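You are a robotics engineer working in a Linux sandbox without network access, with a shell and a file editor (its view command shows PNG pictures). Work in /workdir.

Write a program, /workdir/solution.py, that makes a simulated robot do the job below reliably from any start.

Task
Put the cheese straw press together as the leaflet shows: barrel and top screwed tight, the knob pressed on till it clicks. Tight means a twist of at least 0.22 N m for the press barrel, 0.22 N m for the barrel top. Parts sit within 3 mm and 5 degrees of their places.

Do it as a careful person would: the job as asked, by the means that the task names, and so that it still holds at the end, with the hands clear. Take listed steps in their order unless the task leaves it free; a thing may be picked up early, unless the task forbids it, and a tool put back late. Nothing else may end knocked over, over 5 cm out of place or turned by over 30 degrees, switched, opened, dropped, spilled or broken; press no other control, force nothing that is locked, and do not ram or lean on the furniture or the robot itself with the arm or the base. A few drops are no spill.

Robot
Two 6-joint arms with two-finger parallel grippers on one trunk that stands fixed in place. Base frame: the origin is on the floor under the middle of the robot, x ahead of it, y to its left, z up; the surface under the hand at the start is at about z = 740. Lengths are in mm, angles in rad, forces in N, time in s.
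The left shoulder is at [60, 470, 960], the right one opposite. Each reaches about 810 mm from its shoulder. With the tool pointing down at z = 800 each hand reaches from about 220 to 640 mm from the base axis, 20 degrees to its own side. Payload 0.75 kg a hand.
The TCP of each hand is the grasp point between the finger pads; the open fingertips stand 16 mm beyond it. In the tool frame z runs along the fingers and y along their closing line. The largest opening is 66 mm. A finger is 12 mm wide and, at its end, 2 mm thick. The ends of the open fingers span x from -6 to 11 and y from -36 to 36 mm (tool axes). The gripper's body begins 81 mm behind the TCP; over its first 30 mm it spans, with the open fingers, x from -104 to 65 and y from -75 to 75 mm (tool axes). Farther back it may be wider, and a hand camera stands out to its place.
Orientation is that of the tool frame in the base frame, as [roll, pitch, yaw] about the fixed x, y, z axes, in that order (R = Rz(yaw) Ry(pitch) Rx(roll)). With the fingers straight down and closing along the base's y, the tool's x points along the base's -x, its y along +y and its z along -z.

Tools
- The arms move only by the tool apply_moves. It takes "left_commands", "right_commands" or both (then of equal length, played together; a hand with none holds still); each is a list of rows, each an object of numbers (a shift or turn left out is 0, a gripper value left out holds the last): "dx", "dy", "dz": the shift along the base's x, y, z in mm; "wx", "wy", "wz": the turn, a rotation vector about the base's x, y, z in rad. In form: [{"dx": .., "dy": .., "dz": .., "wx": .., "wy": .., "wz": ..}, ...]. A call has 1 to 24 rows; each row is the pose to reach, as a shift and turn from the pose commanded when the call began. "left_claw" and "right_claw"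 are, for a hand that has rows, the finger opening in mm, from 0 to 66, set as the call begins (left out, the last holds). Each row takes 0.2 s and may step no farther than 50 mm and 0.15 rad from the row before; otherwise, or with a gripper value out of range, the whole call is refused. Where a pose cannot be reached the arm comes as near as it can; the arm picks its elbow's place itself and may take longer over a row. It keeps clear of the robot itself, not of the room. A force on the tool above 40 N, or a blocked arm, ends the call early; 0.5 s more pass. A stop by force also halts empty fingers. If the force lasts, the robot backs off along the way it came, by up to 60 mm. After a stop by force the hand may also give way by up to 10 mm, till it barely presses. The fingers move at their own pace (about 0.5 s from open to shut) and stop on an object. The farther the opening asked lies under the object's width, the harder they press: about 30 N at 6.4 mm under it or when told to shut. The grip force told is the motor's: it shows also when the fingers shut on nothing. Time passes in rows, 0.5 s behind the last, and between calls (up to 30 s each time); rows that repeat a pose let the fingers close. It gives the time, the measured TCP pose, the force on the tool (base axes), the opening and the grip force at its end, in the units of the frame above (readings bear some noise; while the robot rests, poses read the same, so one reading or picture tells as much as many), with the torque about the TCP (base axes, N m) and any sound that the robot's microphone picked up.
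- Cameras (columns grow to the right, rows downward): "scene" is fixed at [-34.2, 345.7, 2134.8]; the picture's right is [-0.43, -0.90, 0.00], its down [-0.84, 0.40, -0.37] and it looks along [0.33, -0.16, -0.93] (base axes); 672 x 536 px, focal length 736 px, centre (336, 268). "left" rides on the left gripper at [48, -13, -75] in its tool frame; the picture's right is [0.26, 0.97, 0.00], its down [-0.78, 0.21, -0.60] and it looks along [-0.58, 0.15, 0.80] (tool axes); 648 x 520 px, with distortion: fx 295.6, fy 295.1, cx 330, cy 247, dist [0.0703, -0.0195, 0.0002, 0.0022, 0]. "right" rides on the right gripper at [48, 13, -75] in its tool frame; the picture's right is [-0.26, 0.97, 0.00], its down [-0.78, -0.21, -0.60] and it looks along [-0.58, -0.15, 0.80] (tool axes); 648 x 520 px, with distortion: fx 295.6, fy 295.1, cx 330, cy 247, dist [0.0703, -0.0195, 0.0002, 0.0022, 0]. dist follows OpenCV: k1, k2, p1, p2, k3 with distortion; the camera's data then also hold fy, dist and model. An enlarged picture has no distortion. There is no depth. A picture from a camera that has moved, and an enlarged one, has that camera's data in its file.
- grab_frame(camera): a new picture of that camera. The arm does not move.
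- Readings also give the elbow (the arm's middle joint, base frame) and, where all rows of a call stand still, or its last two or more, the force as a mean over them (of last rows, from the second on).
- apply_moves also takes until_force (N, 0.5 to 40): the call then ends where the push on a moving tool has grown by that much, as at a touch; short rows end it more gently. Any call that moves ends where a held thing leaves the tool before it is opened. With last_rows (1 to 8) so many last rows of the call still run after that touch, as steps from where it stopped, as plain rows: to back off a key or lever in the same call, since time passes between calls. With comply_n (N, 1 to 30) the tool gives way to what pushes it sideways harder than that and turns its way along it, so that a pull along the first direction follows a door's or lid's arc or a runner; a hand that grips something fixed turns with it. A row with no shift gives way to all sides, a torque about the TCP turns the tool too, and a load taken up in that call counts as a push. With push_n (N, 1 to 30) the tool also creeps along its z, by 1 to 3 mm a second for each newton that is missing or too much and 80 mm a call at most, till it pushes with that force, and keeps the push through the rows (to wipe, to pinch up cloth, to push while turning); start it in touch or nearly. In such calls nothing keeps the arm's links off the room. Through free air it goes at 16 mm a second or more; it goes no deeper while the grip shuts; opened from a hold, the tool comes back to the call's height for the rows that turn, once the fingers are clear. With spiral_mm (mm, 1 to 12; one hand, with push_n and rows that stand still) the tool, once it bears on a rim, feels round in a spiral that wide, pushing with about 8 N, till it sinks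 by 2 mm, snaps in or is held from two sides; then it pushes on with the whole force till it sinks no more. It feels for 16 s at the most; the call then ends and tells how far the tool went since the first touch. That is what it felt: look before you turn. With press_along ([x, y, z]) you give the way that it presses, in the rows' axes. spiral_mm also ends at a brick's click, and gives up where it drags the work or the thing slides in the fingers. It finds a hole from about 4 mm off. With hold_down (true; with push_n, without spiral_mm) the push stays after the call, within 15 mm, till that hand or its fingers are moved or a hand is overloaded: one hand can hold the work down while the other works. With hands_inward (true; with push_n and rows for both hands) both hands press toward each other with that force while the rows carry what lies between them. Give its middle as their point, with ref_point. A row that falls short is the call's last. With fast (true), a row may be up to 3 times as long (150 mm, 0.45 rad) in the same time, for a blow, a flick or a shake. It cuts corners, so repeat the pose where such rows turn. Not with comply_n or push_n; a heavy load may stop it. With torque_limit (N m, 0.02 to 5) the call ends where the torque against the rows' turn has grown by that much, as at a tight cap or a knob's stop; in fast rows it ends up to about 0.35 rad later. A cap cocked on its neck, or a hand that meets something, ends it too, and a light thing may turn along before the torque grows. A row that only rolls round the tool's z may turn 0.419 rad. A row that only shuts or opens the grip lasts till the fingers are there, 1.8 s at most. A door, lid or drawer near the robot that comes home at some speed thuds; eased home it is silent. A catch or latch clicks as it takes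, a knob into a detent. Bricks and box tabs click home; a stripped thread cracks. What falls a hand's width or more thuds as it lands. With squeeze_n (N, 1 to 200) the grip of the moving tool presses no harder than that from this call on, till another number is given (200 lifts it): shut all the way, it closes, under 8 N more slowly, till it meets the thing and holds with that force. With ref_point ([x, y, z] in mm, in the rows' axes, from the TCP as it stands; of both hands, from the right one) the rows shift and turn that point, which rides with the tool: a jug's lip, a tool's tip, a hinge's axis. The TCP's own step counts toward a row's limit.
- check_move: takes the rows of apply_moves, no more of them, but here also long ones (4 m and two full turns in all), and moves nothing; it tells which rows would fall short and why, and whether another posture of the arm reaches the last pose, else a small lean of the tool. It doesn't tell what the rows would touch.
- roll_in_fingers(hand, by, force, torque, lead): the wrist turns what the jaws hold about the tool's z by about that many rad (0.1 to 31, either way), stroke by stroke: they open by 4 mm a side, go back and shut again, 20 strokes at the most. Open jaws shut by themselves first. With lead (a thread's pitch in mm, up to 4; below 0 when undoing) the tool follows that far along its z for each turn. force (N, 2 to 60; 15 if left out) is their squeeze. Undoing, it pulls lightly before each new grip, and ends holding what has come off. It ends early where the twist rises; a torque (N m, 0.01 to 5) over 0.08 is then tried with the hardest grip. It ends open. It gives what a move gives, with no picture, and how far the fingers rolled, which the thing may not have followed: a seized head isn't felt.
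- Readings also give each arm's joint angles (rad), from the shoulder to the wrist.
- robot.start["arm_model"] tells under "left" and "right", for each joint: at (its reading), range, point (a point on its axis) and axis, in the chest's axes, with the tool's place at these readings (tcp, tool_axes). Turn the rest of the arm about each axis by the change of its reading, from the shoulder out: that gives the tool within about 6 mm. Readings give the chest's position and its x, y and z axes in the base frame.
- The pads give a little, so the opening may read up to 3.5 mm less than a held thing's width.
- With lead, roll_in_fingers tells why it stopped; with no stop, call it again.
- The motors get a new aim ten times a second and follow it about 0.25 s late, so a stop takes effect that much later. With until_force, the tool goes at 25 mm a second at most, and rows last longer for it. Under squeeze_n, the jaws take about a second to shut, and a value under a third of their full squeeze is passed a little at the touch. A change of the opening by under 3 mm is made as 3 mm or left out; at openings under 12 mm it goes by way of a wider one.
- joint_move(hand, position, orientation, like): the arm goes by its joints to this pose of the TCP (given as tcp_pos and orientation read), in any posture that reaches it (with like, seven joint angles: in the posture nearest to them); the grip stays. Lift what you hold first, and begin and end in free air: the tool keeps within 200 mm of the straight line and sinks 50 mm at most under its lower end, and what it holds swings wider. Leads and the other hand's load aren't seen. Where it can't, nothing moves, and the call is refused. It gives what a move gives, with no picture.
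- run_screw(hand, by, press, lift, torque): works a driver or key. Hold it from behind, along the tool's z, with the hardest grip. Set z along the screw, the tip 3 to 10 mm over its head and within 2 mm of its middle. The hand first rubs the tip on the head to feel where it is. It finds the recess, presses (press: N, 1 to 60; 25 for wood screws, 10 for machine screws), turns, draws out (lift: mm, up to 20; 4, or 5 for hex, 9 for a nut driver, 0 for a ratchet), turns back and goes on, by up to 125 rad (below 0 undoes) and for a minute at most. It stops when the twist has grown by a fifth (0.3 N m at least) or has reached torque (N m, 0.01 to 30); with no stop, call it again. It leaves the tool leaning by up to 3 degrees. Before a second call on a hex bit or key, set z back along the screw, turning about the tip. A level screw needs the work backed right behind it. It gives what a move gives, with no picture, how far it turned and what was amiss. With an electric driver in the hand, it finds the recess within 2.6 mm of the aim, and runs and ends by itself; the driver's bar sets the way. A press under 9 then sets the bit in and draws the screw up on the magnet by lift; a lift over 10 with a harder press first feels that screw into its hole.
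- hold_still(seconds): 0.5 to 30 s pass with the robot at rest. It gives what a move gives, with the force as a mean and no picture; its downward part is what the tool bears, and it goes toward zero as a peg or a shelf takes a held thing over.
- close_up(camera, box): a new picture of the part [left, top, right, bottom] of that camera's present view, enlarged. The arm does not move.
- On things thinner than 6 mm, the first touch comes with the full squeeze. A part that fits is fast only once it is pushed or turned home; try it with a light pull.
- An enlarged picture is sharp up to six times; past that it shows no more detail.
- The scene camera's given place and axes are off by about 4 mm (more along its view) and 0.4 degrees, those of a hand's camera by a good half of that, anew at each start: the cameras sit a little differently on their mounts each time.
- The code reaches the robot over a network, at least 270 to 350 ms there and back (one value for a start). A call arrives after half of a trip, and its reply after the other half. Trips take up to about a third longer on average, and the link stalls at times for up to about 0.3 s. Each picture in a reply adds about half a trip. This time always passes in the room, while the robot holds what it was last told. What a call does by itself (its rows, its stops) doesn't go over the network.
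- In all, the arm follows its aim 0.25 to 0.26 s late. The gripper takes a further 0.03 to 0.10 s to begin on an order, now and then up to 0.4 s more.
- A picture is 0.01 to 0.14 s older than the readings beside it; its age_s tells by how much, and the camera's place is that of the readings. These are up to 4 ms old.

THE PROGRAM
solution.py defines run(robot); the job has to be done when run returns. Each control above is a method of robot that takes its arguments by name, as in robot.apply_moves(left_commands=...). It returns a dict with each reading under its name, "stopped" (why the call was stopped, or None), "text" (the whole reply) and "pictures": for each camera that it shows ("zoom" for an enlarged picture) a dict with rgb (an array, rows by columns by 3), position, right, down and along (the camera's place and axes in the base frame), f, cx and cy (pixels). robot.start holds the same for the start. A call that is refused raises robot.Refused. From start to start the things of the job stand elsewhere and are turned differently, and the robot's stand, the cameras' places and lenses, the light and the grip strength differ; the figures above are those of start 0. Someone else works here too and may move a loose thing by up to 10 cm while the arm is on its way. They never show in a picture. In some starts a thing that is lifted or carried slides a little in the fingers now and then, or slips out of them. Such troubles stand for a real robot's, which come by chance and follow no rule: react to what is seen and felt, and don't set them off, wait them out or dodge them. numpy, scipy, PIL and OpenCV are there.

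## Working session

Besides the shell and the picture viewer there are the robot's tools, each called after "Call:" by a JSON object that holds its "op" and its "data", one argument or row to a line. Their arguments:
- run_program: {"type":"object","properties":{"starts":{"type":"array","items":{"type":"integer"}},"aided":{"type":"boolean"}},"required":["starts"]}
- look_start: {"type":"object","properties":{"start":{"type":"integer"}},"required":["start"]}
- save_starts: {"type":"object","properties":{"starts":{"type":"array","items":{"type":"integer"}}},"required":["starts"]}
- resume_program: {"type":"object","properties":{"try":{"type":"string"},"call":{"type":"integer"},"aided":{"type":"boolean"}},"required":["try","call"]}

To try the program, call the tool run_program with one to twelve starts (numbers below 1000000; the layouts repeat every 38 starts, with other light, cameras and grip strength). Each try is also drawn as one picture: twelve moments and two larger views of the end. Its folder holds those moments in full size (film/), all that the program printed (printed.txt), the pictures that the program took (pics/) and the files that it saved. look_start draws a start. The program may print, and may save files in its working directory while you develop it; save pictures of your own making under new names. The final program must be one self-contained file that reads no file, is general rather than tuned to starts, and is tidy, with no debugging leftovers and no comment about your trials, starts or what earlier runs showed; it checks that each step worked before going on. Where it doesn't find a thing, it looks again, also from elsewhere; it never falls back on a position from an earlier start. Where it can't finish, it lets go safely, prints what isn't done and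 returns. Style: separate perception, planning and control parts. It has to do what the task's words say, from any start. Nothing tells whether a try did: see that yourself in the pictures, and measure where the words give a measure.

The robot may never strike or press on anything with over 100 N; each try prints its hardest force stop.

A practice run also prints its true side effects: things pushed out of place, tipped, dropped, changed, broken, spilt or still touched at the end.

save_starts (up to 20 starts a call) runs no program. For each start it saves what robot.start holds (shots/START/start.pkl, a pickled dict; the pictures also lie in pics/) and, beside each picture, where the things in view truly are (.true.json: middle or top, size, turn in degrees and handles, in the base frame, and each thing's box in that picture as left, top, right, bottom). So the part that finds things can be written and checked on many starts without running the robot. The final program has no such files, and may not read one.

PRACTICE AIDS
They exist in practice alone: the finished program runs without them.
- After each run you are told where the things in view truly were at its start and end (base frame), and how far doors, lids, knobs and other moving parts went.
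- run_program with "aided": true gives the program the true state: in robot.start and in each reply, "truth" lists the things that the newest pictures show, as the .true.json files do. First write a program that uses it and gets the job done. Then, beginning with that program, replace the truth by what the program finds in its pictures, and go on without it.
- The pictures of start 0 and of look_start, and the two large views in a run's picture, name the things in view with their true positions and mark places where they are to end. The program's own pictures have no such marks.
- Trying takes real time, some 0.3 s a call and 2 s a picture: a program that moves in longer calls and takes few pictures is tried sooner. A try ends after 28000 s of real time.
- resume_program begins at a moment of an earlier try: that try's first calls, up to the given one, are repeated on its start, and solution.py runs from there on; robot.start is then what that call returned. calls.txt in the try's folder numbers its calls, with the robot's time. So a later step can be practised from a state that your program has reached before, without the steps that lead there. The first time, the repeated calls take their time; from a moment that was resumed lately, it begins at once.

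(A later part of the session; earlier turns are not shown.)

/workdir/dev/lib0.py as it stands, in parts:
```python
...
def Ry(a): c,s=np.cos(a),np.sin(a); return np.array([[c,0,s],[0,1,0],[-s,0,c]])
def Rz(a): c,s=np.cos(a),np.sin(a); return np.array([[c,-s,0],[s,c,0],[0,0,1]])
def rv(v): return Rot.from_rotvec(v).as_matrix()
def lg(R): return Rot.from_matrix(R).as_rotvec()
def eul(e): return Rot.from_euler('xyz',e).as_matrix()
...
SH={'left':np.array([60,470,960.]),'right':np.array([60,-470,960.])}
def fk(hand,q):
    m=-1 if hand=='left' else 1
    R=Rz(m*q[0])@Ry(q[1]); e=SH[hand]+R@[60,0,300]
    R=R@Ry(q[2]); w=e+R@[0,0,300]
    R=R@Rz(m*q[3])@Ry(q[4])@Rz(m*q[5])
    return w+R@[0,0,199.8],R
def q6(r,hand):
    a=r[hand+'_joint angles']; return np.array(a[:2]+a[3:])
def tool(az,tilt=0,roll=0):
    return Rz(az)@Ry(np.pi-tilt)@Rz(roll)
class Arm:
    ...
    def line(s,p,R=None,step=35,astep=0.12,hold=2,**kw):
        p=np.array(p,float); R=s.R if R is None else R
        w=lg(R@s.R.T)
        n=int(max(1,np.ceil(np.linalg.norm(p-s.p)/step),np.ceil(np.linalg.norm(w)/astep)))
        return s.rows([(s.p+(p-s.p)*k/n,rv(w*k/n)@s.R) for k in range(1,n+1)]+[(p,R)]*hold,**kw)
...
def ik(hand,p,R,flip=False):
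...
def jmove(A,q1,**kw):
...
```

View /workdir/pics/c.png

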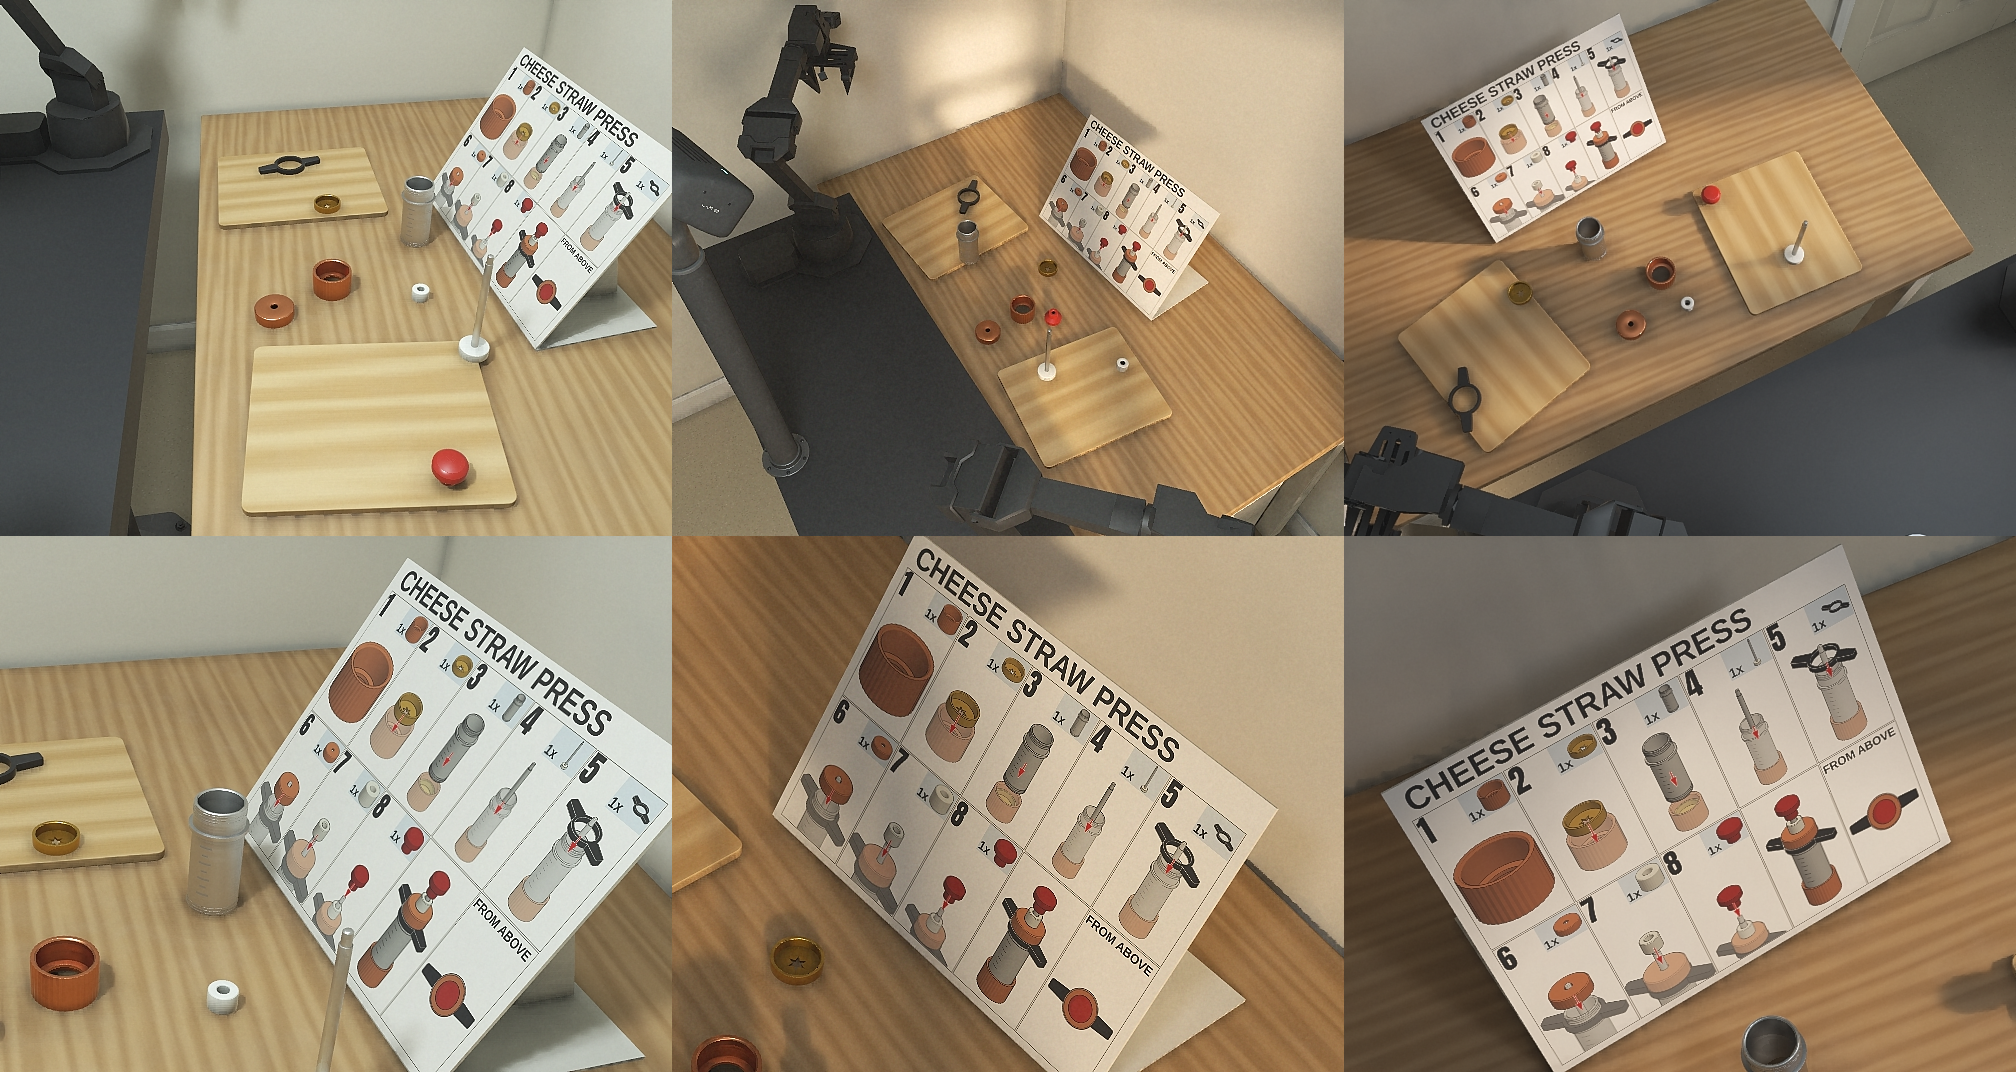

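```bash
cd /workdir; cat > dev/cal1.py <<'EOF'
import sys; sys.path.insert(0,'/workdir/dev')
from lib0 import *; from sheet import *
from scipy.optimize import least_squares
np.set_printoptions(precision=2,suppress=True,linewidth=200)
def KD(pic): return np.array([[pic['f'],0,pic['cx']],[0,pic.get('fy',pic['f']),pic['cy']],[0,0,1]]),np.array(pic.get('dist',np.zeros(5)),float)
def camR(pic):
    U,_,V=np.linalg.svd(np.stack([pic['right'],pic['down'],pic['along']],1)); return U@V
def P(pic,X,R=None,t=None):
    R=camR(pic) if R is None else R; t=pic['position'] if t is None else t
    K,D=KD(pic); Y=(X-t)@R; x=Y[:,0]/Y[:,2]; y=Y[:,1]/Y[:,2]; r2=x*x+y*y; g=1+D[0]*r2+D[1]*r2*r2
    return np.stack([K[0,0]*(x*g+2*D[2]*x*y+D[3]*(r2+2*x*x))+K[0,2]-.5,K[1,1]*(y*g+D[2]*(r2+2*y*y)+2*D[3]*x*y)+K[1,2]-.5],1)
def plane(par):
    x,y,yaw,lean=par
    ex=np.array([np.cos(yaw),np.sin(yaw),0]); back=np.array([-np.sin(yaw),np.cos(yaw),0]); up=back*np.sin(lean)+np.array([0,0,np.cos(lean)])
    o=np.array([x,y,741.])
    return lambda uv: o+np.outer(uv[:,0]-210,ex)+np.outer(297-uv[:,1],up)
S=2
g=np.stack(np.meshgrid(np.arange(420*S),np.arange(297*S)),-1).reshape(-1,2)/S
def rect(pic,pl,R=None,t=None):
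    m=P(pic,pl(g),R,t).astype(np.float32).reshape(297*S,420*S,2)
    return cv2.remap(cv2.cvtColor(pic['rgb'],cv2.COLOR_RGB2GRAY),m,None,cv2.INTER_CUBIC)
sift=cv2.SIFT_create(3000); bf=cv2.BFMatcher()
L=pickle.load(open('runs/005_start0/log.pkl','rb')); pic=L[1]['pic']
r=least_squares(lambda p:(P(pic,plane(p)(np.array([[0,0],[420,0],[420,297.]])))-[[37,257],[498,9],[607,306]]).ravel(),[710,220,-1.41,0.48]); print(r.x,np.degrees(r.x[2:]),r.fun)
tex=rect(pic,plane(r.x)); k0,d0=sift.detectAndCompute(tex,None); cv2.imwrite('pics/tex.png',tex)
def locate(pic,pl):
    R,t=camR(pic),pic['position'].copy()
    for it in range(3):
        im=rect(pic,pl,R,t); k,d=sift.detectAndCompute(im,None)
        if d is None or len(k)<10: return None
        M=[a for a,b in bf.knnMatch(d,d0,2) if a.distance<0.8*b.distance]
        a=np.array([k[m.queryIdx].pt for m in M]); b=np.array([k0[m.trainIdx].pt for m in M])
        if len(a)<15: return None
        H,ok=cv2.findHomography(a,b,cv2.RANSAC,4 if it==0 else 2); ok=ok.ravel()>0
        if ok.sum()<25: return None
        uv=P(pic,pl(a[ok]/S),R,t); X=pl(b[ok]/S)
        s=least_squares(lambda x:(P(pic,X,rv(x[:3])@R,t+x[3:])-uv).ravel(),np.zeros(6),loss='soft_l1',f_scale=.3)
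        R,t=rv(s.x[:3])@R,t+s.x[3:]
    return R,t,ok.sum(),np.std(s.fun),np.ptp(b[ok]/S,axis=0),uv,b[ok]/S
out={}
for st in (0,18,5):
    L=pickle.load(open(f'runs/005_start{st}/log.pkl','rb'))
    lf=[t for l in L if l['truth'] for t in l['truth'] if t['name']=='leaflet'][0]
    yaw=np.radians(lf['yaw']); back=np.array([-np.sin(yaw),np.cos(yaw)])
    par=np.array([*(np.array(lf['centre'][:2])-back*94),yaw,r.x[3]])
    z=locate(L[1]['pic'],plane(par)); pic=L[1]['pic']
    s=least_squares(lambda p:(P(pic,plane([*p,r.x[3]])(z[6]))-z[5]).ravel(),par[:3]); print(st,par,s.x,np.std(s.fun))
    par[2]=np.clip(s.x[2],yaw-.009,yaw+.009)
    pl=plane(par); out[st]=[]
    for l in L[2:]:
        z=locate(l['pic'],pl)
        if z is None: continue
        h=l['cam']; rd=l['read'][h]; Rc=camR(l['pic']); tc=l['pic']['position']
        p=np.array(rd[h+'_tcp_pos']); Rt=eul(rd[h+'_orientation'])
        dR=z[0]@Rc.T; pt=z[1]+dR@(p-tc)
        out[st].append(dict(hand=h,q=q6(rd,h),p=p,R=Rt,pt=pt,Rt=dR@Rt,n=z[2],span=z[4],tag=l['tag'],cmd=l['cmd'][h],F=rd[h+'_ft_force'],T=rd[h+'_torque']))
        if st==0: print(h,l['tag'],q6(rd,h),z[2],round(z[3],2),'dp',pt-p,'dw tool',np.degrees(Rt.T@lg(dR)))
pickle.dump(out,open('dev/cal1.pkl','wb'))
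EOF
time python3 dev/cal1.py
```

```text
[707.23 217.76  -1.42   0.55] [-81.43  31.27] [ 3.26 -1.47 -1.82  2.33 -1.87 -0.2 ]
0 [707.16 220.3   -1.41   0.55] [707.23 217.76  -1.42] 0.005202313766859461
left cal [-0.39  0.65  0.89  0.81  1.89  0.  ] 52 0.24 dp [  0.33   1.33 -10.35] dw tool [-4.3   1.69 -4.64]
left cal [-0.25  0.05  1.66  0.47  1.25 -0.37] 95 0.21 dp [-3.66  5.47 -9.33] dw tool [-3.14  2.22 -1.18]
left cal [ 0.03 -0.19  2.17  0.18  0.78 -0.27] 161 0.25 dp [-1.55  7.94  2.65] dw tool [-1.79  1.98  1.01]
left cal [-0.19  0.4   1.33  0.87  1.42 -0.1 ] 133 0.32 dp [ -5.82   1.66 -13.83] dw tool [-4.03  1.87 -2.28]
left cal [ 0.66 -0.17  1.95 -0.32  1.02  0.29] 150 0.28 dp [3.32 8.13 7.52] dw tool [-2.01 -0.86  0.39]
left cal2 [ 0.67 -0.17  1.95 -0.33  1.02  0.3 ] 138 0.29 dp [3.21 8.11 7.36] dw tool [-1.98 -0.97  0.4 ]
left cal [ 0.89  0.63  0.63 -0.1   1.98  0.48] 119 0.42 dp [ 3.49 -9.24  5.32] dw tool [-3.63 -1.16 -4.82]
left cal [ 0.91  0.5   1.36 -0.63  0.88  1.79] 182 0.31 dp [ -0.92 -16.04  10.29] dw tool [-0.15 -1.51 -0.58]
left cal [ 0.32 -0.24  2.16  0.29  0.52  0.65] 157 0.37 dp [-3.85 -0.2  -1.85] dw tool [-1.39  0.43  0.88]
left cal [ 0.01 -0.1   1.64  0.07  1.28 -0.66] 196 0.23 dp [ 2.01 10.65 -1.82] dw tool [-2.29  2.3  -0.86]
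left cal [0.47 0.59 0.74 0.24 1.53 1.23] 180 0.47 dp [ 2.14 -5.9  -0.7 ] dw tool [-2.27 -3.21 -2.97]
left cal2 [0.47 0.63 0.74 0.24 1.53 1.24] 160 0.51 dp [ 2.06 -5.27  0.14] dw tool [-2.27 -3.03 -2.83]
left cal [-0.44  0.23  1.46  0.8   1.2  -2.2 ] 115 0.22 dp [  1.99   4.67 -13.99] dw tool [ 3.45  2.08 -1.73]
left cal [ 0.09  0.33  1.16  0.35  1.34 -0.03] 202 0.31 dp [-3.75  3.48 -8.64] dw tool [-3.62  0.42 -1.42]
left cal [ 0.41 -0.12  1.89 -0.51  0.9  -1.16] 177 0.32 dp [4.81 5.79 5.35] dw tool [-1.99  1.42  0.33]
left cal [ 0.57  0.3   1.64 -1.07  1.31 -0.31] 196 0.43 dp [ 5.11 -6.97 10.15] dw tool [-4.53 -0.55 -1.46]
left cal [ 0.94  0.09  1.81 -0.64  1.39  0.7 ] 195 0.33 dp [ 2.29 -0.76 15.86] dw tool [-2.   -2.84 -0.9 ]
left cal2 [ 0.94  0.06  1.81 -0.64  1.39  0.69] 199 0.31 dp [ 2.67  1.16 16.07] dw tool [-1.87 -2.86 -0.81]
left cal [-0.45  0.69  0.85  1.04  1.79  0.24] 116 0.25 dp [ -0.16  -3.07 -15.58] dw tool [-4.5   0.49 -4.48]
left cal [ 0.62  0.43  1.37 -1.03  1.36 -0.08] 240 0.45 dp [-0.1  -7.64  9.37] dw tool [-4.27 -1.32 -1.75]
left cal [-0.37  0.37  1.62  1.11  1.27 -0.78] 179 0.28 dp [ -7.86  -3.47 -16.13] dw tool [-2.36  4.3  -2.31]
left cal [ 0.69 -0.05  1.81  0.1   0.94  1.06] 178 0.39 dp [ 0.33 -4.15  6.44] dw tool [-2.36 -1.55 -0.68]
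left cal [ 0.13  0.12  1.45 -0.01  1.07 -0.23] 177 0.32 dp [-1.69  4.12 -4.95] dw tool [-2.7   0.46 -0.43]
left cal2 [ 0.13  0.12  1.44 -0.01  1.07 -0.23] 168 0.31 dp [-1.9   4.26 -5.34] dw tool [-2.65  0.4  -0.45]
left cal [ 0.1   0.25  1.39  0.22  1.27 -1.23] 103 0.36 dp [ 1.94  9.33 -4.19] dw tool [-0.64  3.3  -1.08]
left cal [ 0.64 -0.1   1.72 -0.29  1.19 -0.25] 156 0.35 dp [3.05 8.99 4.97] dw tool [-2.94  0.11 -0.5 ]
left cal [ 1.14  0.74  0.96 -0.86  1.49  1.14] 134 0.35 dp [ -2.37 -13.33  16.7 ] dw tool [-0.85 -2.58 -2.19]
left cal [ 0.86  0.04  2.04 -0.66  0.52  2.04] 135 0.27 dp [ -2.24 -14.95  13.89] dw tool [-0.36 -0.01 -0.  ]
left cal [ 0.07  0.28  1.52  0.86  0.83 -0.99] 138 0.57 dp [ -5.62  -0.46 -13.74] dw tool [-0.51  3.01 -0.36]
left cal2 [ 0.06  0.32  1.51  0.86  0.83 -0.99] 168 0.59 dp [ -5.1   -0.7  -13.68] dw tool [-0.42  3.18 -0.27]
left cal [ 0.07  0.28  1.47 -0.07  1.26 -1.16] 73 0.25 dp [ 4.5   7.06 -0.33] dw tool [-1.36  3.02 -0.77]
left cal [-0.29  0.76  0.69  0.9   1.86  0.26] 109 0.32 dp [  0.69  -0.3  -11.26] dw tool [-4.39  0.48 -4.57]
left cal [0.24 0.   1.79 0.16 0.87 0.49] 161 0.37 dp [-1.83  1.98 -3.44] dw tool [-2.28 -0.48  0.36]
left cal [ 0.08 -0.17  1.86  0.12  0.89 -0.74] 185 0.25 dp [ 0.58  7.6  -4.11] dw tool [-1.34  1.76  0.29]
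left cal [ 0.34 -0.14  1.72 -0.    1.2   0.12] 166 0.28 dp [ 0.11  9.54 -1.71] dw tool [-3.02 -0.3  -0.36]
left cal2 [ 0.34 -0.12  1.72 -0.    1.21  0.13] 183 0.28 dp [0.78 9.8  0.11] dw tool [-2.96 -0.13 -0.3 ]
right cal [0.47 0.78 0.81 0.82 0.98 0.24] 131 0.35 dp [ 7.53 -2.16 -6.24] dw tool [ 1.29  2.63 -2.78]
right cal [ 0.68  0.55  1.15 -0.14  0.68 -1.69] 211 0.31 dp [11.83 -0.87  1.87] dw tool [-2.77 -1.13 -3.87]
right cal [ 1.03  0.53  1.42 -0.84  0.62  1.07] 128 0.3 dp [10.58 -8.76 10.26] dw tool [-0.12  2.01 -3.86]
right cal [ 1.15  0.72  0.76 -0.23  0.87  2.09] 118 0.43 dp [ 6.57 -0.56  6.6 ] dw tool [ 2.38 -0.75 -2.81]
right cal [ 0.73  0.71  0.79  0.18  1.4  -0.23] 181 0.28 dp [12.87 -7.2   3.81] dw tool [-0.87  2.76 -3.37]
right cal2 [ 0.73  0.67  0.78  0.17  1.4  -0.24] 169 0.26 dp [14.49 -7.32  2.73] dw tool [-0.93  2.63 -3.41]
right cal [ 0.46  0.86  0.58  0.9   1.45 -0.48] 84 0.2 dp [14.42 -4.76 -4.19] dw tool [-1.09  3.07 -2.4 ]
right cal [ 1.15  0.68  0.94 -0.37  0.68  2.16] 138 0.42 dp [ 6.86 -3.23  5.17] dw tool [ 2.19 -0.35 -3.  ]
right cal [ 0.41  0.57  1.37  1.08  1.02 -0.97] 86 0.23 dp [ 9.27 -3.42 -0.88] dw tool [-1.93  2.89 -2.71]
right cal [ 0.73  0.59  1.16  0.95  0.73 -0.76] 112 0.41 dp [ 9.67 -3.06 -1.36] dw tool [-2.    2.4  -2.75]
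right cal [ 0.41  0.53  1.34  1.02  0.62 -1.36] 132 0.29 dp [10.21  1.3  -2.73] dw tool [-2.92  1.7  -3.19]
right cal2 [ 0.41  0.53  1.36  1.03  0.62 -1.36] 119 0.25 dp [ 9.84  1.36 -2.95] dw tool [-2.89  1.65 -3.28]
right cal [ 0.41  0.71  0.92  1.07  1.26 -0.72] 94 0.3 dp [11.99 -2.18 -5.15] dw tool [-1.45  2.77 -2.28]
right cal [ 0.85  0.87  0.48 -0.02  1.63  0.13] 237 0.34 dp [11.41 -9.    6.79] dw tool [-0.07  2.62 -3.45]
right cal [ 0.58  0.67  0.85  0.2   1.46 -0.65] 138 0.22 dp [14.11 -4.96  2.36] dw tool [-1.65  2.49 -3.37]
right cal [ 1.07  0.54  1.15 -0.44  0.87  0.31] 146 0.27 dp [13.94 -7.89  9.01] dw tool [-0.94  2.14 -3.66]
right cal [ 0.72  0.48  1.49  0.93  0.71 -1.12] 56 0.3 dp [ 7.4  -4.74  4.47] dw tool [-3.03  1.82 -2.85]
right cal2 [ 0.72  0.43  1.51  0.93  0.69 -1.13] 61 0.34 dp [ 8.49 -3.26  2.2 ] dw tool [-2.77  1.66 -2.97]
right cal [ 0.48  0.67  0.64  0.38  1.35 -1.74] 207 0.29 dp [14.68 -1.44 -1.31] dw tool [-3.13 -0.21 -2.97]
right cal [ 0.95  0.78  0.69 -0.28  1.24 -0.5 ] 116 0.4 dp [12.12 -5.4   6.84] dw tool [-1.89  1.68 -3.4 ]
right cal [ 1.01  0.73  0.98 -0.94  1.08  0.26] 199 0.27 dp [10.74 -6.08  9.88] dw tool [-0.81  1.32 -4.12]
right cal [ 0.67  0.69  0.78  0.28  1.02 -0.02] 190 0.34 dp [12.01 -5.63 -3.45] dw tool [-0.39  2.69 -3.28]
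right cal [ 0.39  0.75  0.99  1.12  1.   -0.79] 114 0.27 dp [ 8.59 -0.53 -5.14] dw tool [-1.36  2.88 -2.56]
right cal2 [ 0.39  0.75  1.    1.13  0.99 -0.81] 111 0.26 dp [ 8.76 -0.7  -5.11] dw tool [-1.39  2.83 -2.54]
right cal [ 1.12  0.7   0.89 -0.59  0.84  2.03] 186 0.43 dp [ 8.78 -6.54  5.37] dw tool [ 1.92  0.39 -3.37]
right cal [ 1.03  0.73  0.76 -0.56  0.87  1.48] 229 0.44 dp [10.49 -7.89  1.61] dw tool [ 1.4   1.23 -3.52]
right cal [ 1.04  0.93  0.7  -0.96  1.02  0.44] 202 0.43 dp [ 9.81 -6.56  8.23] dw tool [-0.79  1.45 -3.88]
right cal [ 0.97  0.92  0.53 -0.85  1.11 -1.63] 268 0.35 dp [11.15 -1.98  4.24] dw tool [-1.61 -1.1  -3.77]
right cal [ 0.81  0.89  0.51 -0.47  1.1  -1.36] 160 0.41 dp [11.76 -2.39  0.51] dw tool [-2.19 -0.2  -3.64]
right cal2 [ 0.81  0.88  0.49 -0.47  1.11 -1.36] 151 0.37 dp [11.86 -2.51  0.03] dw tool [-2.13 -0.17 -3.57]
right cal [0.75 0.92 0.51 0.35 1.05 0.22] 221 0.4 dp [ 8.65 -6.82 -1.29] dw tool [ 0.37  2.87 -2.96]
right cal [ 0.74  0.6   1.14  0.67  1.02 -0.57] 51 0.21 dp [12.88 -7.73  2.94] dw tool [-1.95  2.94 -3.14]
right cal [ 1.05  0.89  0.61 -0.3   0.99  1.61] 118 0.49 dp [ 3.9  -4.06  2.62] dw tool [ 2.03  0.29 -3.13]
right cal [ 0.93  0.41  1.28 -0.61  0.96 -1.27] 234 0.27 dp [15.92 -4.14  9.08] dw tool [-2.19 -0.79 -4.08]
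right cal [0.46 0.64 1.03 0.94 0.86 0.87] 159 0.28 dp [ 6.35  0.65 -6.59] dw tool [ 2.6   1.13 -2.89]
right cal2 [0.46 0.63 1.02 0.95 0.86 0.86] 163 0.27 dp [ 6.42  0.64 -7.31] dw tool [ 2.49  1.15 -2.94]
18 [676.51 152.17  -1.47   0.55] [686.27 170.61  -1.47] 2.632647051666975
5 [614.51 150.17  -1.47   0.55] [622.89 152.61  -1.47] 1.2230489184860593
real	1m33.309s
user	2m47.073s
sys	0m0.845s
```

```bash
cd /workdir; python3 - <<'EOF'
import re
s=open('dev/cal1.py').read()
s=s.replace("x,y,yaw,lean=par","x,y,yaw,lean=par[:4]; k=par[4] if len(par)>4 else KK")
s=s.replace("np.outer(297-uv[:,1],up)","np.outer(297-uv[:,1],up*k)")
s=s.replace("[710,220,-1.41,0.48]); print","[710,220,-1.41,0.48,1]); KK=r.x[4]; print")
s=s.replace("tag=l['tag'],","tag=l['tag'],uv=z[5],b=z[6],pic={k:v for k,v in l['pic'].items() if k!='rgb'},par=[*par,KK],")
s=s.replace("        if st==0: print(h,l['tag'],q6","        if st==-1: print(h,l['tag'],q6")
open('dev/cal1.py','w').write(s)
EOF
python3 dev/cal1.py
cat > dev/cal2.py <<'EOF'
import sys; sys.path.insert(0,'/workdir/dev')
from lib0 import *
from scipy.optimize import least_squares
np.set_printoptions(precision=2,suppress=True,linewidth=200)
def chain(hand,q):
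    m=-1 if hand=='left' else 1; s=SH[hand]
    R=Rz(m*q[0]); A=[m*R[:,2],R[:,1]]; Pn=[s,s]
    R=R@Ry(q[1]); e=s+R@[60,0,300]; A.append(R[:,1]); Pn.append(e)
    R=R@Ry(q[2]); w=e+R@[0,0,300]; A.append(m*R[:,2]); Pn.append(w)
    R=R@Rz(m*q[3]); A.append(R[:,1]); Pn.append(w)
    R=R@Ry(q[4]); A.append(m*R[:,2]); Pn.append(w)
    R=R@Rz(m*q[5])
    return np.array(A),np.array(Pn),e,w,R
def grav(hand,q):
    A,Pn,e,w,R=chain(hand,q); s=SH[hand]
    masses=[(0.8,s+(e-s)*0.7,1),(0.32,e+(w-e)*0.35,2),(0.41,e+(w-e)*0.83,3),(0.11,w+R[:,2]*47,4),(0.6,w+R@[-24,0,110],5)]
    return np.array([sum(A[j]@np.cross(c-Pn[j],[0,0,-9.81*m]) for m,c,k in masses if k>=j) for j in range(6)])/1000
if __name__=='__main__':
  D=pickle.load(open('dev/cal1.pkl','rb'))
  for st,d in D.items():
    for h in ('left','right'):
        dd=[x for x in d if x['hand']==h and x['n']>60]
        for mode in (0,1,2,3):
            rows=[];y=[]
            for x in dd:
                q=ik(h,x['p'],x['R']); A,Pn,e,w,R=chain(h,q); g=grav(h,q)
                J=np.vstack([np.cross(A,x['p']-Pn).T,A.T*200])
                cols=[J*np.pi/180]
                c=x['p']+R@[48,0,-75]
                W=np.zeros((6,6)); W[:3,:3]=np.eye(3); 
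                for k in range(3): W[:3,3+k]=np.cross(np.eye(3)[k],x['p']-[700,150,870])*np.pi/180; W[3+k,3+k]=200*np.pi/180
                cols.append(W)
                if mode>=1: cols.append((J*g)[:,1:5]*np.pi/180)
                if mode>=2:
                    M=np.zeros((6,6)); M[:3,:3]=R
                    for k in range(3): M[:3,3+k]=np.cross(R[:,k],x['p']-c)*np.pi/180; M[3:,3+k]=R[:,k]*200*np.pi/180
                    cols.append(M)
                if mode>=3: cols.append((J*np.tanh(g/0.03))[:,3:6]*np.pi/180)
                rows.append(np.hstack(cols)); y.append(np.r_[x['pt']-x['p'],200*lg(x['Rt']@x['R'].T)])
            A_=np.vstack(rows); y=np.hstack(y)
            sig=np.r_[[3]*6,[4]*3,[.4]*3,[3]*4,[2]*3,[.3]*3,[1]*3][:A_.shape[1]]
            sol=np.linalg.lstsq(np.vstack([A_,np.diag(1/sig)]),np.r_[y,np.zeros(len(sig))],rcond=None)[0]
            res=(y-A_@sol).reshape(-1,6)
            print(st,h,mode,len(dd),'res',res.std(0)*[1,1,1,.286,.286,.286],'off',sol[:6],'W',sol[6:12],'sag',sol[12:16],'cam',sol[16:22],sol[22:])
EOF
python3 dev/cal2.py
```

```text
[704.56 218.19  -1.42   0.51   1.02] [-81.13  29.5   58.59] [ 1.86 -0.35 -0.48 -0.59 -1.72  1.35]
0 [707.16 220.3   -1.41   0.51] [704.56 218.19  -1.42] 0.0023762208097832522
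18 [676.51 152.17  -1.47   0.51] [681.79 159.07  -1.48] 1.0781416965323054
5 [614.51 150.17  -1.47   0.51] [619.94 147.21  -1.47] 0.4056207382616938
0 left 0 35 res [1.69 2.3  2.64 0.12 0.17 0.19] off [ 1.37  0.98 -0.34 -4.18 -0.54  3.91] W [-7.59  0.71  8.68  0.57 -0.99  0.32] sag [] cam [] []
0 left 1 35 res [1.53 2.14 2.26 0.19 0.21 0.17] off [ 1.39  1.69 -1.26 -4.16 -0.62  3.97] W [-5.55  0.09 15.88  0.43 -1.58  0.27] sag [-0.05  0.29  1.11  0.65] cam [] []
0 left 2 35 res [0.69 0.69 1.13 0.08 0.18 0.12] off [ 1.31  0.76  1.32 -4.1  -0.28  3.91] W [ 0.39 -2.34  2.28  0.63 -0.93  0.22] sag [-0.03 -0.42  0.18  0.4 ] cam [ 6.04 -0.44 -6.47 -0.08 -0.11 -0.03] []
0 left 3 35 res [0.65 0.69 1.13 0.09 0.18 0.11] off [ 1.31  0.75  1.41 -4.1  -0.3   3.91] W [ 0.49 -2.4   2.49  0.62 -0.93  0.22] sag [-0.03 -0.44  0.    0.41] cam [ 6.06 -0.43 -6.5  -0.09 -0.12 -0.03] [ 0.08 -0.   -0.06]
0 right 0 34 res [1.49 1.54 1.72 0.18 0.22 0.23] off [ 0.33  0.94 -0.87 -1.29  1.14 -2.41] W [ 1.15 -2.59  4.54  0.02 -0.74  0.42] sag [] cam [] []
0 right 1 34 res [1.4  1.48 1.57 0.23 0.22 0.19] off [ 0.3   1.58 -2.47 -1.24  1.18 -2.44] W [ 2.12 -1.5   9.64  0.3  -1.02  0.4 ] sag [-0.06  0.46  0.63  0.09] cam [] []
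0 right 2 34 res [0.43 0.48 0.51 0.06 0.07 0.08] off [ 0.22  0.47  0.14 -1.12  1.41 -2.67] W [ 3.07  1.01 -0.97 -0.09 -0.72  0.22] sag [-0.02 -0.15  0.16 -0.07] cam [ 1.22 -3.09 -2.77 -0.24 -0.1   0.03] []
0 right 3 34 res [0.43 0.48 0.51 0.07 0.07 0.08] off [ 0.23  0.47  0.14 -1.12  1.42 -2.67] W [ 3.05  0.97 -1.05 -0.1  -0.71  0.22] sag [-0.02 -0.15  0.11 -0.06] cam [ 1.23 -3.09 -2.77 -0.24 -0.11  0.03] [ 0.01 -0.03 -0.03]
18 left 0 34 res [1.2  1.42 1.46 0.19 0.23 0.18] off [-0.68  0.25 -0.89  2.7  -1.3   2.82] W [-9.18  5.68 -1.85 -0.07  0.01 -0.11] sag [] cam [] []
18 left 1 34 res [1.17 1.31 1.18 0.2  0.25 0.18] off [-0.66  0.75 -0.78  2.7  -1.32  2.85] W [-7.77  5.03  2.92 -0.25 -0.36 -0.12] sag [-0.04 -0.01  0.76  0.58] cam [] []
18 left 2 34 res [0.62 0.66 0.62 0.1  0.15 0.13] off [-0.67  0.18  0.06  2.54 -1.31  3.  ] W [-4.91  4.55 -0.56 -0.13 -0.35 -0.22] sag [ 0.   -0.2   0.58  0.56] cam [ 1.46 -2.   -2.38  0.35  0.06  0.01] []
18 left 3 34 res [0.6  0.64 0.63 0.11 0.14 0.13] off [-0.67  0.18  0.17  2.53 -1.32  3.  ] W [-4.81  4.5  -0.45 -0.14 -0.35 -0.22] sag [ 0.   -0.22  0.39  0.41] cam [ 1.49 -1.99 -2.43  0.34  0.05  0.01] [ 0.08  0.05 -0.03]Traceback (most recent call last):
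  File "/workdir/dev/cal2.py", line 26, in <module>
    q=ik(h,x['p'],x['R']); A,Pn,e,w,R=chain(h,q); g=grav(h,q)
                                      ~~~~~^^^^^
  File "/workdir/dev/cal2.py", line 7, in chain
    R=Rz(m*q[0]); A=[m*R[:,2],R[:,1]]; Pn=[s,s]
           ~^^^
TypeError: 'NoneType' object is not subscriptable
```

```bash
cd /workdir; cat > solution.py <<'EOF'
import sys; sys.path.insert(0,'/workdir/dev')
from lib0 import *
from cal2 import chain
def run(robot):
    L=Arm(robot,'left'); Rr=Arm(robot,'right'); out=[]
    Rr.line([Rr.p[0],Rr.p[1],1080]); jmove(Rr,np.array([-0.3,-0.5,1.9,0,1.6,0]))
    L.line([L.p[0],L.p[1],1080])
    q0=ik('left',[420,300,1000],tool(-0.4,0.2,0.3)); jmove(L,q0)
    rng=np.random.default_rng(0)
    def go(q,n=1,hold=3,tag=''):
        qa=ik('left',L.p,L.R)
        r=L.rows([fk('left',qa+(q-qa)*k/n) for k in range(1,n+1)]+[fk('left',q)]*hold)
        out.append(dict(tag=tag,qc=q.copy(),r=r))
    q=q0.copy()
    for k in range(40):
        q=q0+rng.uniform(-1,1,6)*0.03; go(q,tag='big')
    for s in (1,-1,1):
        for k in range(14):
            q=q+s*0.003; go(q,tag='ramp')
    for k in range(6):
        r=robot.hold_still(seconds=2); out.append(dict(tag='hold',qc=q.copy(),r=r))
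    for k in range(10):
        q=q0+rng.uniform(-1,1,6)*0.03; go(q,hold=0,tag='pre')
        r=L.rows([fk('left',q+(-1)**i*0.03*(1-i/12)) for i in range(12)]+[fk('left',q)]*2)
        out.append(dict(tag='dither',qc=q.copy(),r=r))
    pickle.dump(out,open('log.pkl','wb'))
EOF
```

```text
(no output)
```

Call:
{"op": "run_program", "data": {
  "starts": [18,5,0]
}}

```text
start 18: the program crashed; ended at 165 s after 94 calls; force stops 0; side effects: none; picture: runs/006_start18/film.png
truly, at the start (base frame, mm): press foot ring middle [441.0, 119.0, 758.0], turned -63.0 degrees; star die middle [464.0, 335.0, 756.0], turned 0.0 degrees; plunger middle [607.0, -55.0, 832.0], turned -32.0 degrees; finger yoke middle [412.0, 488.0, 755.0], turned 13.0 degrees; stop collar middle [569.0, 78.0, 749.0], turned -10.0 degrees; press barrel middle [598.0, 227.0, 795.0], turned -42.0 degrees; barrel top middle [349.0, 72.0, 748.0], turned -19.0 degrees; palm knob middle [518.0, -238.0, 765.0], turned -122.0 degrees; maple board middle [451.0, -139.0, 745.0], turned -96.0 degrees; maple board middle [421.0, 428.0, 745.0], turned -90.0 degrees; leaflet middle [770.0, 162.0, 873.0], turned -84.0 degrees
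truly, at the end (base frame, mm): press foot ring middle [441.0, 119.0, 758.0], turned -63.0 degrees; star die middle [464.0, 335.0, 756.0], turned 0.0 degrees; plunger middle [607.0, -55.0, 832.0], turned -32.0 degrees; finger yoke middle [412.0, 488.0, 755.0], turned 13.0 degrees; stop collar middle [569.0, 78.0, 749.0], turned -10.0 degrees; press barrel middle [598.0, 227.0, 795.0], turned -42.0 degrees; barrel top middle [349.0, 72.0, 748.0], turned -19.0 degrees; palm knob middle [518.0, -238.0, 765.0], turned -122.0 degrees; maple board middle [421.0, 428.0, 745.0], turned -90.0 degrees; leaflet middle [770.0, 162.0, 873.0], turned -84.0 degrees
Traceback (most recent call last):
  File "solution.py", line 24, in run
    r=L.rows([fk('left',q+(-1)**i*0.03*(1-i/12)) for i in range(12)]+[fk('left',q)]*2)
  File "/workdir/dev/lib0.py", line 33, in rows
    s.r=s.robot.apply_moves(**a,**kw)
        ~~~~~~~~~~~~~~~~~~~^^^^^^^^^^
Refused: row 2 steps farther than a row can; nothing moved

start 5: the program crashed; ended at 162 s after 94 calls; force stops 0; side effects: none; picture: runs/006_start5/film.png
truly, at the start (base frame, mm): press foot ring middle [390.0, 113.0, 758.0], turned -111.0 degrees; star die middle [514.0, 196.0, 746.0], turned 17.0 degrees; plunger middle [346.0, -58.0, 832.0], turned -40.0 degrees; finger yoke middle [464.0, 507.0, 755.0], turned -135.0 degrees; stop collar middle [497.0, -130.0, 759.0], turned 141.0 degrees; press barrel middle [363.0, 323.0, 805.0], turned -86.0 degrees; barrel top middle [291.0, 104.0, 748.0], turned -63.0 degrees; palm knob middle [441.0, 62.0, 755.0], turned -91.0 degrees; maple board middle [388.0, -138.0, 745.0], turned -97.0 degrees; maple board middle [387.0, 444.0, 745.0], turned -85.0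 degrees; leaflet middle [708.0, 160.0, 873.0], turned -84.0 degrees
truly, at the end (base frame, mm): press foot ring middle [390.0, 113.0, 758.0], turned -111.0 degrees; star die middle [514.0, 196.0, 746.0], turned 17.0 degrees; plunger middle [346.0, -58.0, 832.0], turned -40.0 degrees; finger yoke middle [464.0, 507.0, 755.0], turned -135.0 degrees; stop collar middle [497.0, -130.0, 759.0], turned 141.0 degrees; press barrel middle [363.0, 323.0, 805.0], turned -86.0 degrees; barrel top middle [291.0, 104.0, 748.0], turned -63.0 degrees; palm knob middle [441.0, 62.0, 755.0], turned -91.0 degrees; maple board middle [387.0, 444.0, 745.0], turned -85.0 degrees; leaflet middle [708.0, 160.0, 873.0], turned -84.0 degrees
Traceback (most recent call last):
  File "solution.py", line 24, in run
    r=L.rows([fk('left',q+(-1)**i*0.03*(1-i/12)) for i in range(12)]+[fk('left',q)]*2)
  File "/workdir/dev/lib0.py", line 33, in rows
    s.r=s.robot.apply_moves(**a,**kw)
        ~~~~~~~~~~~~~~~~~~~^^^^^^^^^^
Refused: row 2 steps farther than a row can; nothing moved

start 0: the program crashed; ended at 161 s after 94 calls; force stops 0; side effects: none; picture: runs/006_start0/film.png
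truly, at the start (base frame, mm): press foot ring middle [461.0, 154.0, 758.0], turned -87.0 degrees; star die middle [545.0, 423.0, 756.0], turned -83.0 degrees; plunger middle [382.0, -104.0, 832.0], turned -62.0 degrees; finger yoke middle [393.0, 593.0, 755.0], turned 165.0 degrees; stop collar middle [383.0, 134.0, 749.0], turned -165.0 degrees; press barrel middle [573.0, 252.0, 795.0], turned -56.0 degrees; barrel top middle [392.0, 252.0, 748.0], turned 139.0 degrees; palm knob middle [569.0, -10.0, 765.0], turned -165.0 degrees; maple board middle [450.0, -100.0, 745.0], turned -92.0 degrees; maple board middle [459.0, 514.0, 745.0], turned -74.0 degrees; leaflet middle [800.0, 235.0, 873.0], turned -81.0 degrees
truly, at the end (base frame, mm): press foot ring middle [461.0, 154.0, 758.0], turned -87.0 degrees; star die middle [545.0, 423.0, 756.0], turned -83.0 degrees; plunger middle [382.0, -104.0, 832.0], turned -62.0 degrees; finger yoke middle [393.0, 593.0, 755.0], turned 165.0 degrees; stop collar middle [383.0, 134.0, 749.0], turned -165.0 degrees; press barrel middle [573.0, 252.0, 795.0], turned -56.0 degrees; barrel top middle [392.0, 252.0, 748.0], turned 139.0 degrees; palm knob middle [569.0, -10.0, 765.0], turned -165.0 degrees; maple board middle [459.0, 514.0, 745.0], turned -74.0 degrees; leaflet middle [800.0, 235.0, 873.0], turned -81.0 degrees
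Traceback (most recent call last):
  File "solution.py", line 24, in run
    r=L.rows([fk('left',q+(-1)**i*0.03*(1-i/12)) for i in range(12)]+[fk('left',q)]*2)
  File "/workdir/dev/lib0.py", line 33, in rows
    s.r=s.robot.apply_moves(**a,**kw)
        ~~~~~~~~~~~~~~~~~~~^^^^^^^^^^
Refused: row 2 steps farther than a row can; nothing moved
```

```bash
cd /workdir; cat > dev/fr.py <<'EOF'
import sys; sys.path.insert(0,'/workdir/dev')
from lib0 import *
from cal2 import chain
np.set_printoptions(precision=1,suppress=True,linewidth=200)
for st in (18,5,0):
    D=pickle.load(open(f'runs/006_start{st}/log.pkl','rb'))
    E=[];T=[];prev=None;M=[]
    for d in D:
        r=d['r']; p=np.array(r['left_tcp_pos']); q=ik('left',p,eul(r['left_orientation']))
        A,Pn,*_=chain('left',q); F=np.array(r.get('left_mean force',r['left_ft_force']))
        tau=np.cross(A,p-Pn)@F/1000+A@r['left_torque']
        E.append(d['qc']-q); T.append(tau); M.append(q-prev if prev is not None else q*0)
        if st==18 and d['tag']!='pre' and (d['tag']!='big' or len(E)<12): print(d['tag'],'lag',1000*(d['qc']-q),'moved',1000*M[-1],'tau',np.round(tau*10,1))
        prev=q
    E=np.array(E);T=np.array(T);M=np.array(M)
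    for j in range(6):
        c=np.polyfit(E[:,j],T[:,j],1); b=np.arange(len(E))<40
        print(st,j,'K %.1f off %.3f res %.3f'%(-c[0],c[1],np.std(T[:,j]-np.polyval(c,E[:,j]))),'lag+ %.1f±%.1f lag- %.1f±%.1f'%tuple(1000*f(E[b&(s*M[:,j]>0.004),j]) for s in(1,-1) for f in (np.mean,np.std)))
EOF
python3 dev/fr.py
```

```text
Traceback (most recent call last):
  File "/workdir/dev/fr.py", line 6, in <module>
    D=pickle.load(open(f'runs/006_start{st}/log.pkl','rb'))
                  ~~~~^^^^^^^^^^^^^^^^^^^^^^^^^^^^^^^^^^^^
FileNotFoundError: [Errno 2] No such file or directory: 'runs/006_start18/log.pkl'
```

```bash
cd /workdir; python3 - <<'EOF'
s=open('solution.py').read()
s=s.replace("(-1)**i*0.03*(1-i/12)","(-1)**i*np.array([.012,-.02,.02,.025,.025,.03])*(1-i/12)")
s=s.replace("        out.append(dict(tag=tag,qc=q.copy(),r=r))","        out.append(dict(tag=tag,qc=q.copy(),r=r)); pickle.dump(out,open('log.pkl','wb'))")
open('solution.py','w').write(s)
EOF
sed -i 's/006_start/007_start/' dev/fr.py
```

```text
(no output)
```

Call:
{"op": "run_program", "data": {
  "starts": [18,5,0],
  "aided": true
}}

```text
start 18: the program ran to its end; ended at 210 s after 112 calls; force stops 0; side effects: none; picture: runs/007_start18/film.png
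truly, at the start (base frame, mm): press foot ring middle [441.0, 119.0, 758.0], turned -63.0 degrees; star die middle [464.0, 335.0, 756.0], turned 0.0 degrees; plunger middle [607.0, -55.0, 832.0], turned -32.0 degrees; finger yoke middle [412.0, 488.0, 755.0], turned 13.0 degrees; stop collar middle [569.0, 78.0, 749.0], turned -10.0 degrees; press barrel middle [598.0, 227.0, 795.0], turned -42.0 degrees; barrel top middle [349.0, 72.0, 748.0], turned -19.0 degrees; palm knob middle [518.0, -238.0, 765.0], turned -122.0 degrees; maple board middle [451.0, -139.0, 745.0], turned -96.0 degrees; maple board middle [421.0, 428.0, 745.0], turned -90.0 degrees; leaflet middle [770.0, 162.0, 873.0], turned -84.0 degrees
truly, at the end (base frame, mm): press foot ring middle [441.0, 119.0, 758.0], turned -63.0 degrees; star die middle [464.0, 335.0, 756.0], turned 0.0 degrees; plunger middle [607.0, -55.0, 832.0], turned -32.0 degrees; finger yoke middle [412.0, 488.0, 755.0], turned 13.0 degrees; stop collar middle [569.0, 78.0, 749.0], turned -10.0 degrees; press barrel middle [598.0, 227.0, 795.0], turned -42.0 degrees; barrel top middle [349.0, 72.0, 748.0], turned -19.0 degrees; palm knob middle [518.0, -238.0, 765.0], turned -122.0 degrees; maple board middle [421.0, 428.0, 745.0], turned -90.0 degrees; leaflet middle [770.0, 162.0, 873.0], turned -84.0 degrees

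start 5: the program ran to its end; ended at 207 s after 112 calls; force stops 0; side effects: none; picture: runs/007_start5/film.png
truly, at the start (base frame, mm): press foot ring middle [390.0, 113.0, 758.0], turned -111.0 degrees; star die middle [514.0, 196.0, 746.0], turned 17.0 degrees; plunger middle [346.0, -58.0, 832.0], turned -40.0 degrees; finger yoke middle [464.0, 507.0, 755.0], turned -135.0 degrees; stop collar middle [497.0, -130.0, 759.0], turned 141.0 degrees; press barrel middle [363.0, 323.0, 805.0], turned -86.0 degrees; barrel top middle [291.0, 104.0, 748.0], turned -63.0 degrees; palm knob middle [441.0, 62.0, 755.0], turned -91.0 degrees; maple board middle [388.0, -138.0, 745.0], turned -97.0 degrees; maple board middle [387.0, 444.0, 745.0], turned -85.0 degrees; leaflet middle [708.0, 160.0, 873.0], turned -84.0 degrees
truly, at the end (base frame, mm): press foot ring middle [390.0, 113.0, 758.0], turned -111.0 degrees; star die middle [514.0, 196.0, 746.0], turned 17.0 degrees; plunger middle [346.0, -58.0, 832.0], turned -40.0 degrees; finger yoke middle [464.0, 507.0, 755.0], turned -135.0 degrees; stop collar middle [497.0, -130.0, 759.0], turned 141.0 degrees; press barrel middle [363.0, 323.0, 805.0], turned -86.0 degrees; barrel top middle [291.0, 104.0, 748.0], turned -63.0 degrees; palm knob middle [441.0, 62.0, 755.0], turned -91.0 degrees; maple board middle [387.0, 444.0, 745.0], turned -85.0 degrees; leaflet middle [708.0, 160.0, 873.0], turned -84.0 degrees

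start 0: the program ran to its end; ended at 206 s after 112 calls; force stops 0; side effects: none; picture: runs/007_start0/film.png
truly, at the start (base frame, mm): press foot ring middle [461.0, 154.0, 758.0], turned -87.0 degrees; star die middle [545.0, 423.0, 756.0], turned -83.0 degrees; plunger middle [382.0, -104.0, 832.0], turned -62.0 degrees; finger yoke middle [393.0, 593.0, 755.0], turned 165.0 degrees; stop collar middle [383.0, 134.0, 749.0], turned -165.0 degrees; press barrel middle [573.0, 252.0, 795.0], turned -56.0 degrees; barrel top middle [392.0, 252.0, 748.0], turned 139.0 degrees; palm knob middle [569.0, -10.0, 765.0], turned -165.0 degrees; maple board middle [450.0, -100.0, 745.0], turned -92.0 degrees; maple board middle [459.0, 514.0, 745.0], turned -74.0 degrees; leaflet middle [800.0, 235.0, 873.0], turned -81.0 degrees
truly, at the end (base frame, mm): press foot ring middle [461.0, 154.0, 758.0], turned -87.0 degrees; star die middle [545.0, 423.0, 756.0], turned -83.0 degrees; plunger middle [382.0, -104.0, 832.0], turned -62.0 degrees; finger yoke middle [393.0, 593.0, 755.0], turned 165.0 degrees; stop collar middle [383.0, 134.0, 749.0], turned -165.0 degrees; press barrel middle [573.0, 252.0, 795.0], turned -56.0 degrees; barrel top middle [392.0, 252.0, 748.0], turned 139.0 degrees; palm knob middle [569.0, -10.0, 765.0], turned -165.0 degrees; maple board middle [459.0, 514.0, 745.0], turned -74.0 degrees; leaflet middle [800.0, 235.0, 873.0], turned -81.0 degrees
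```

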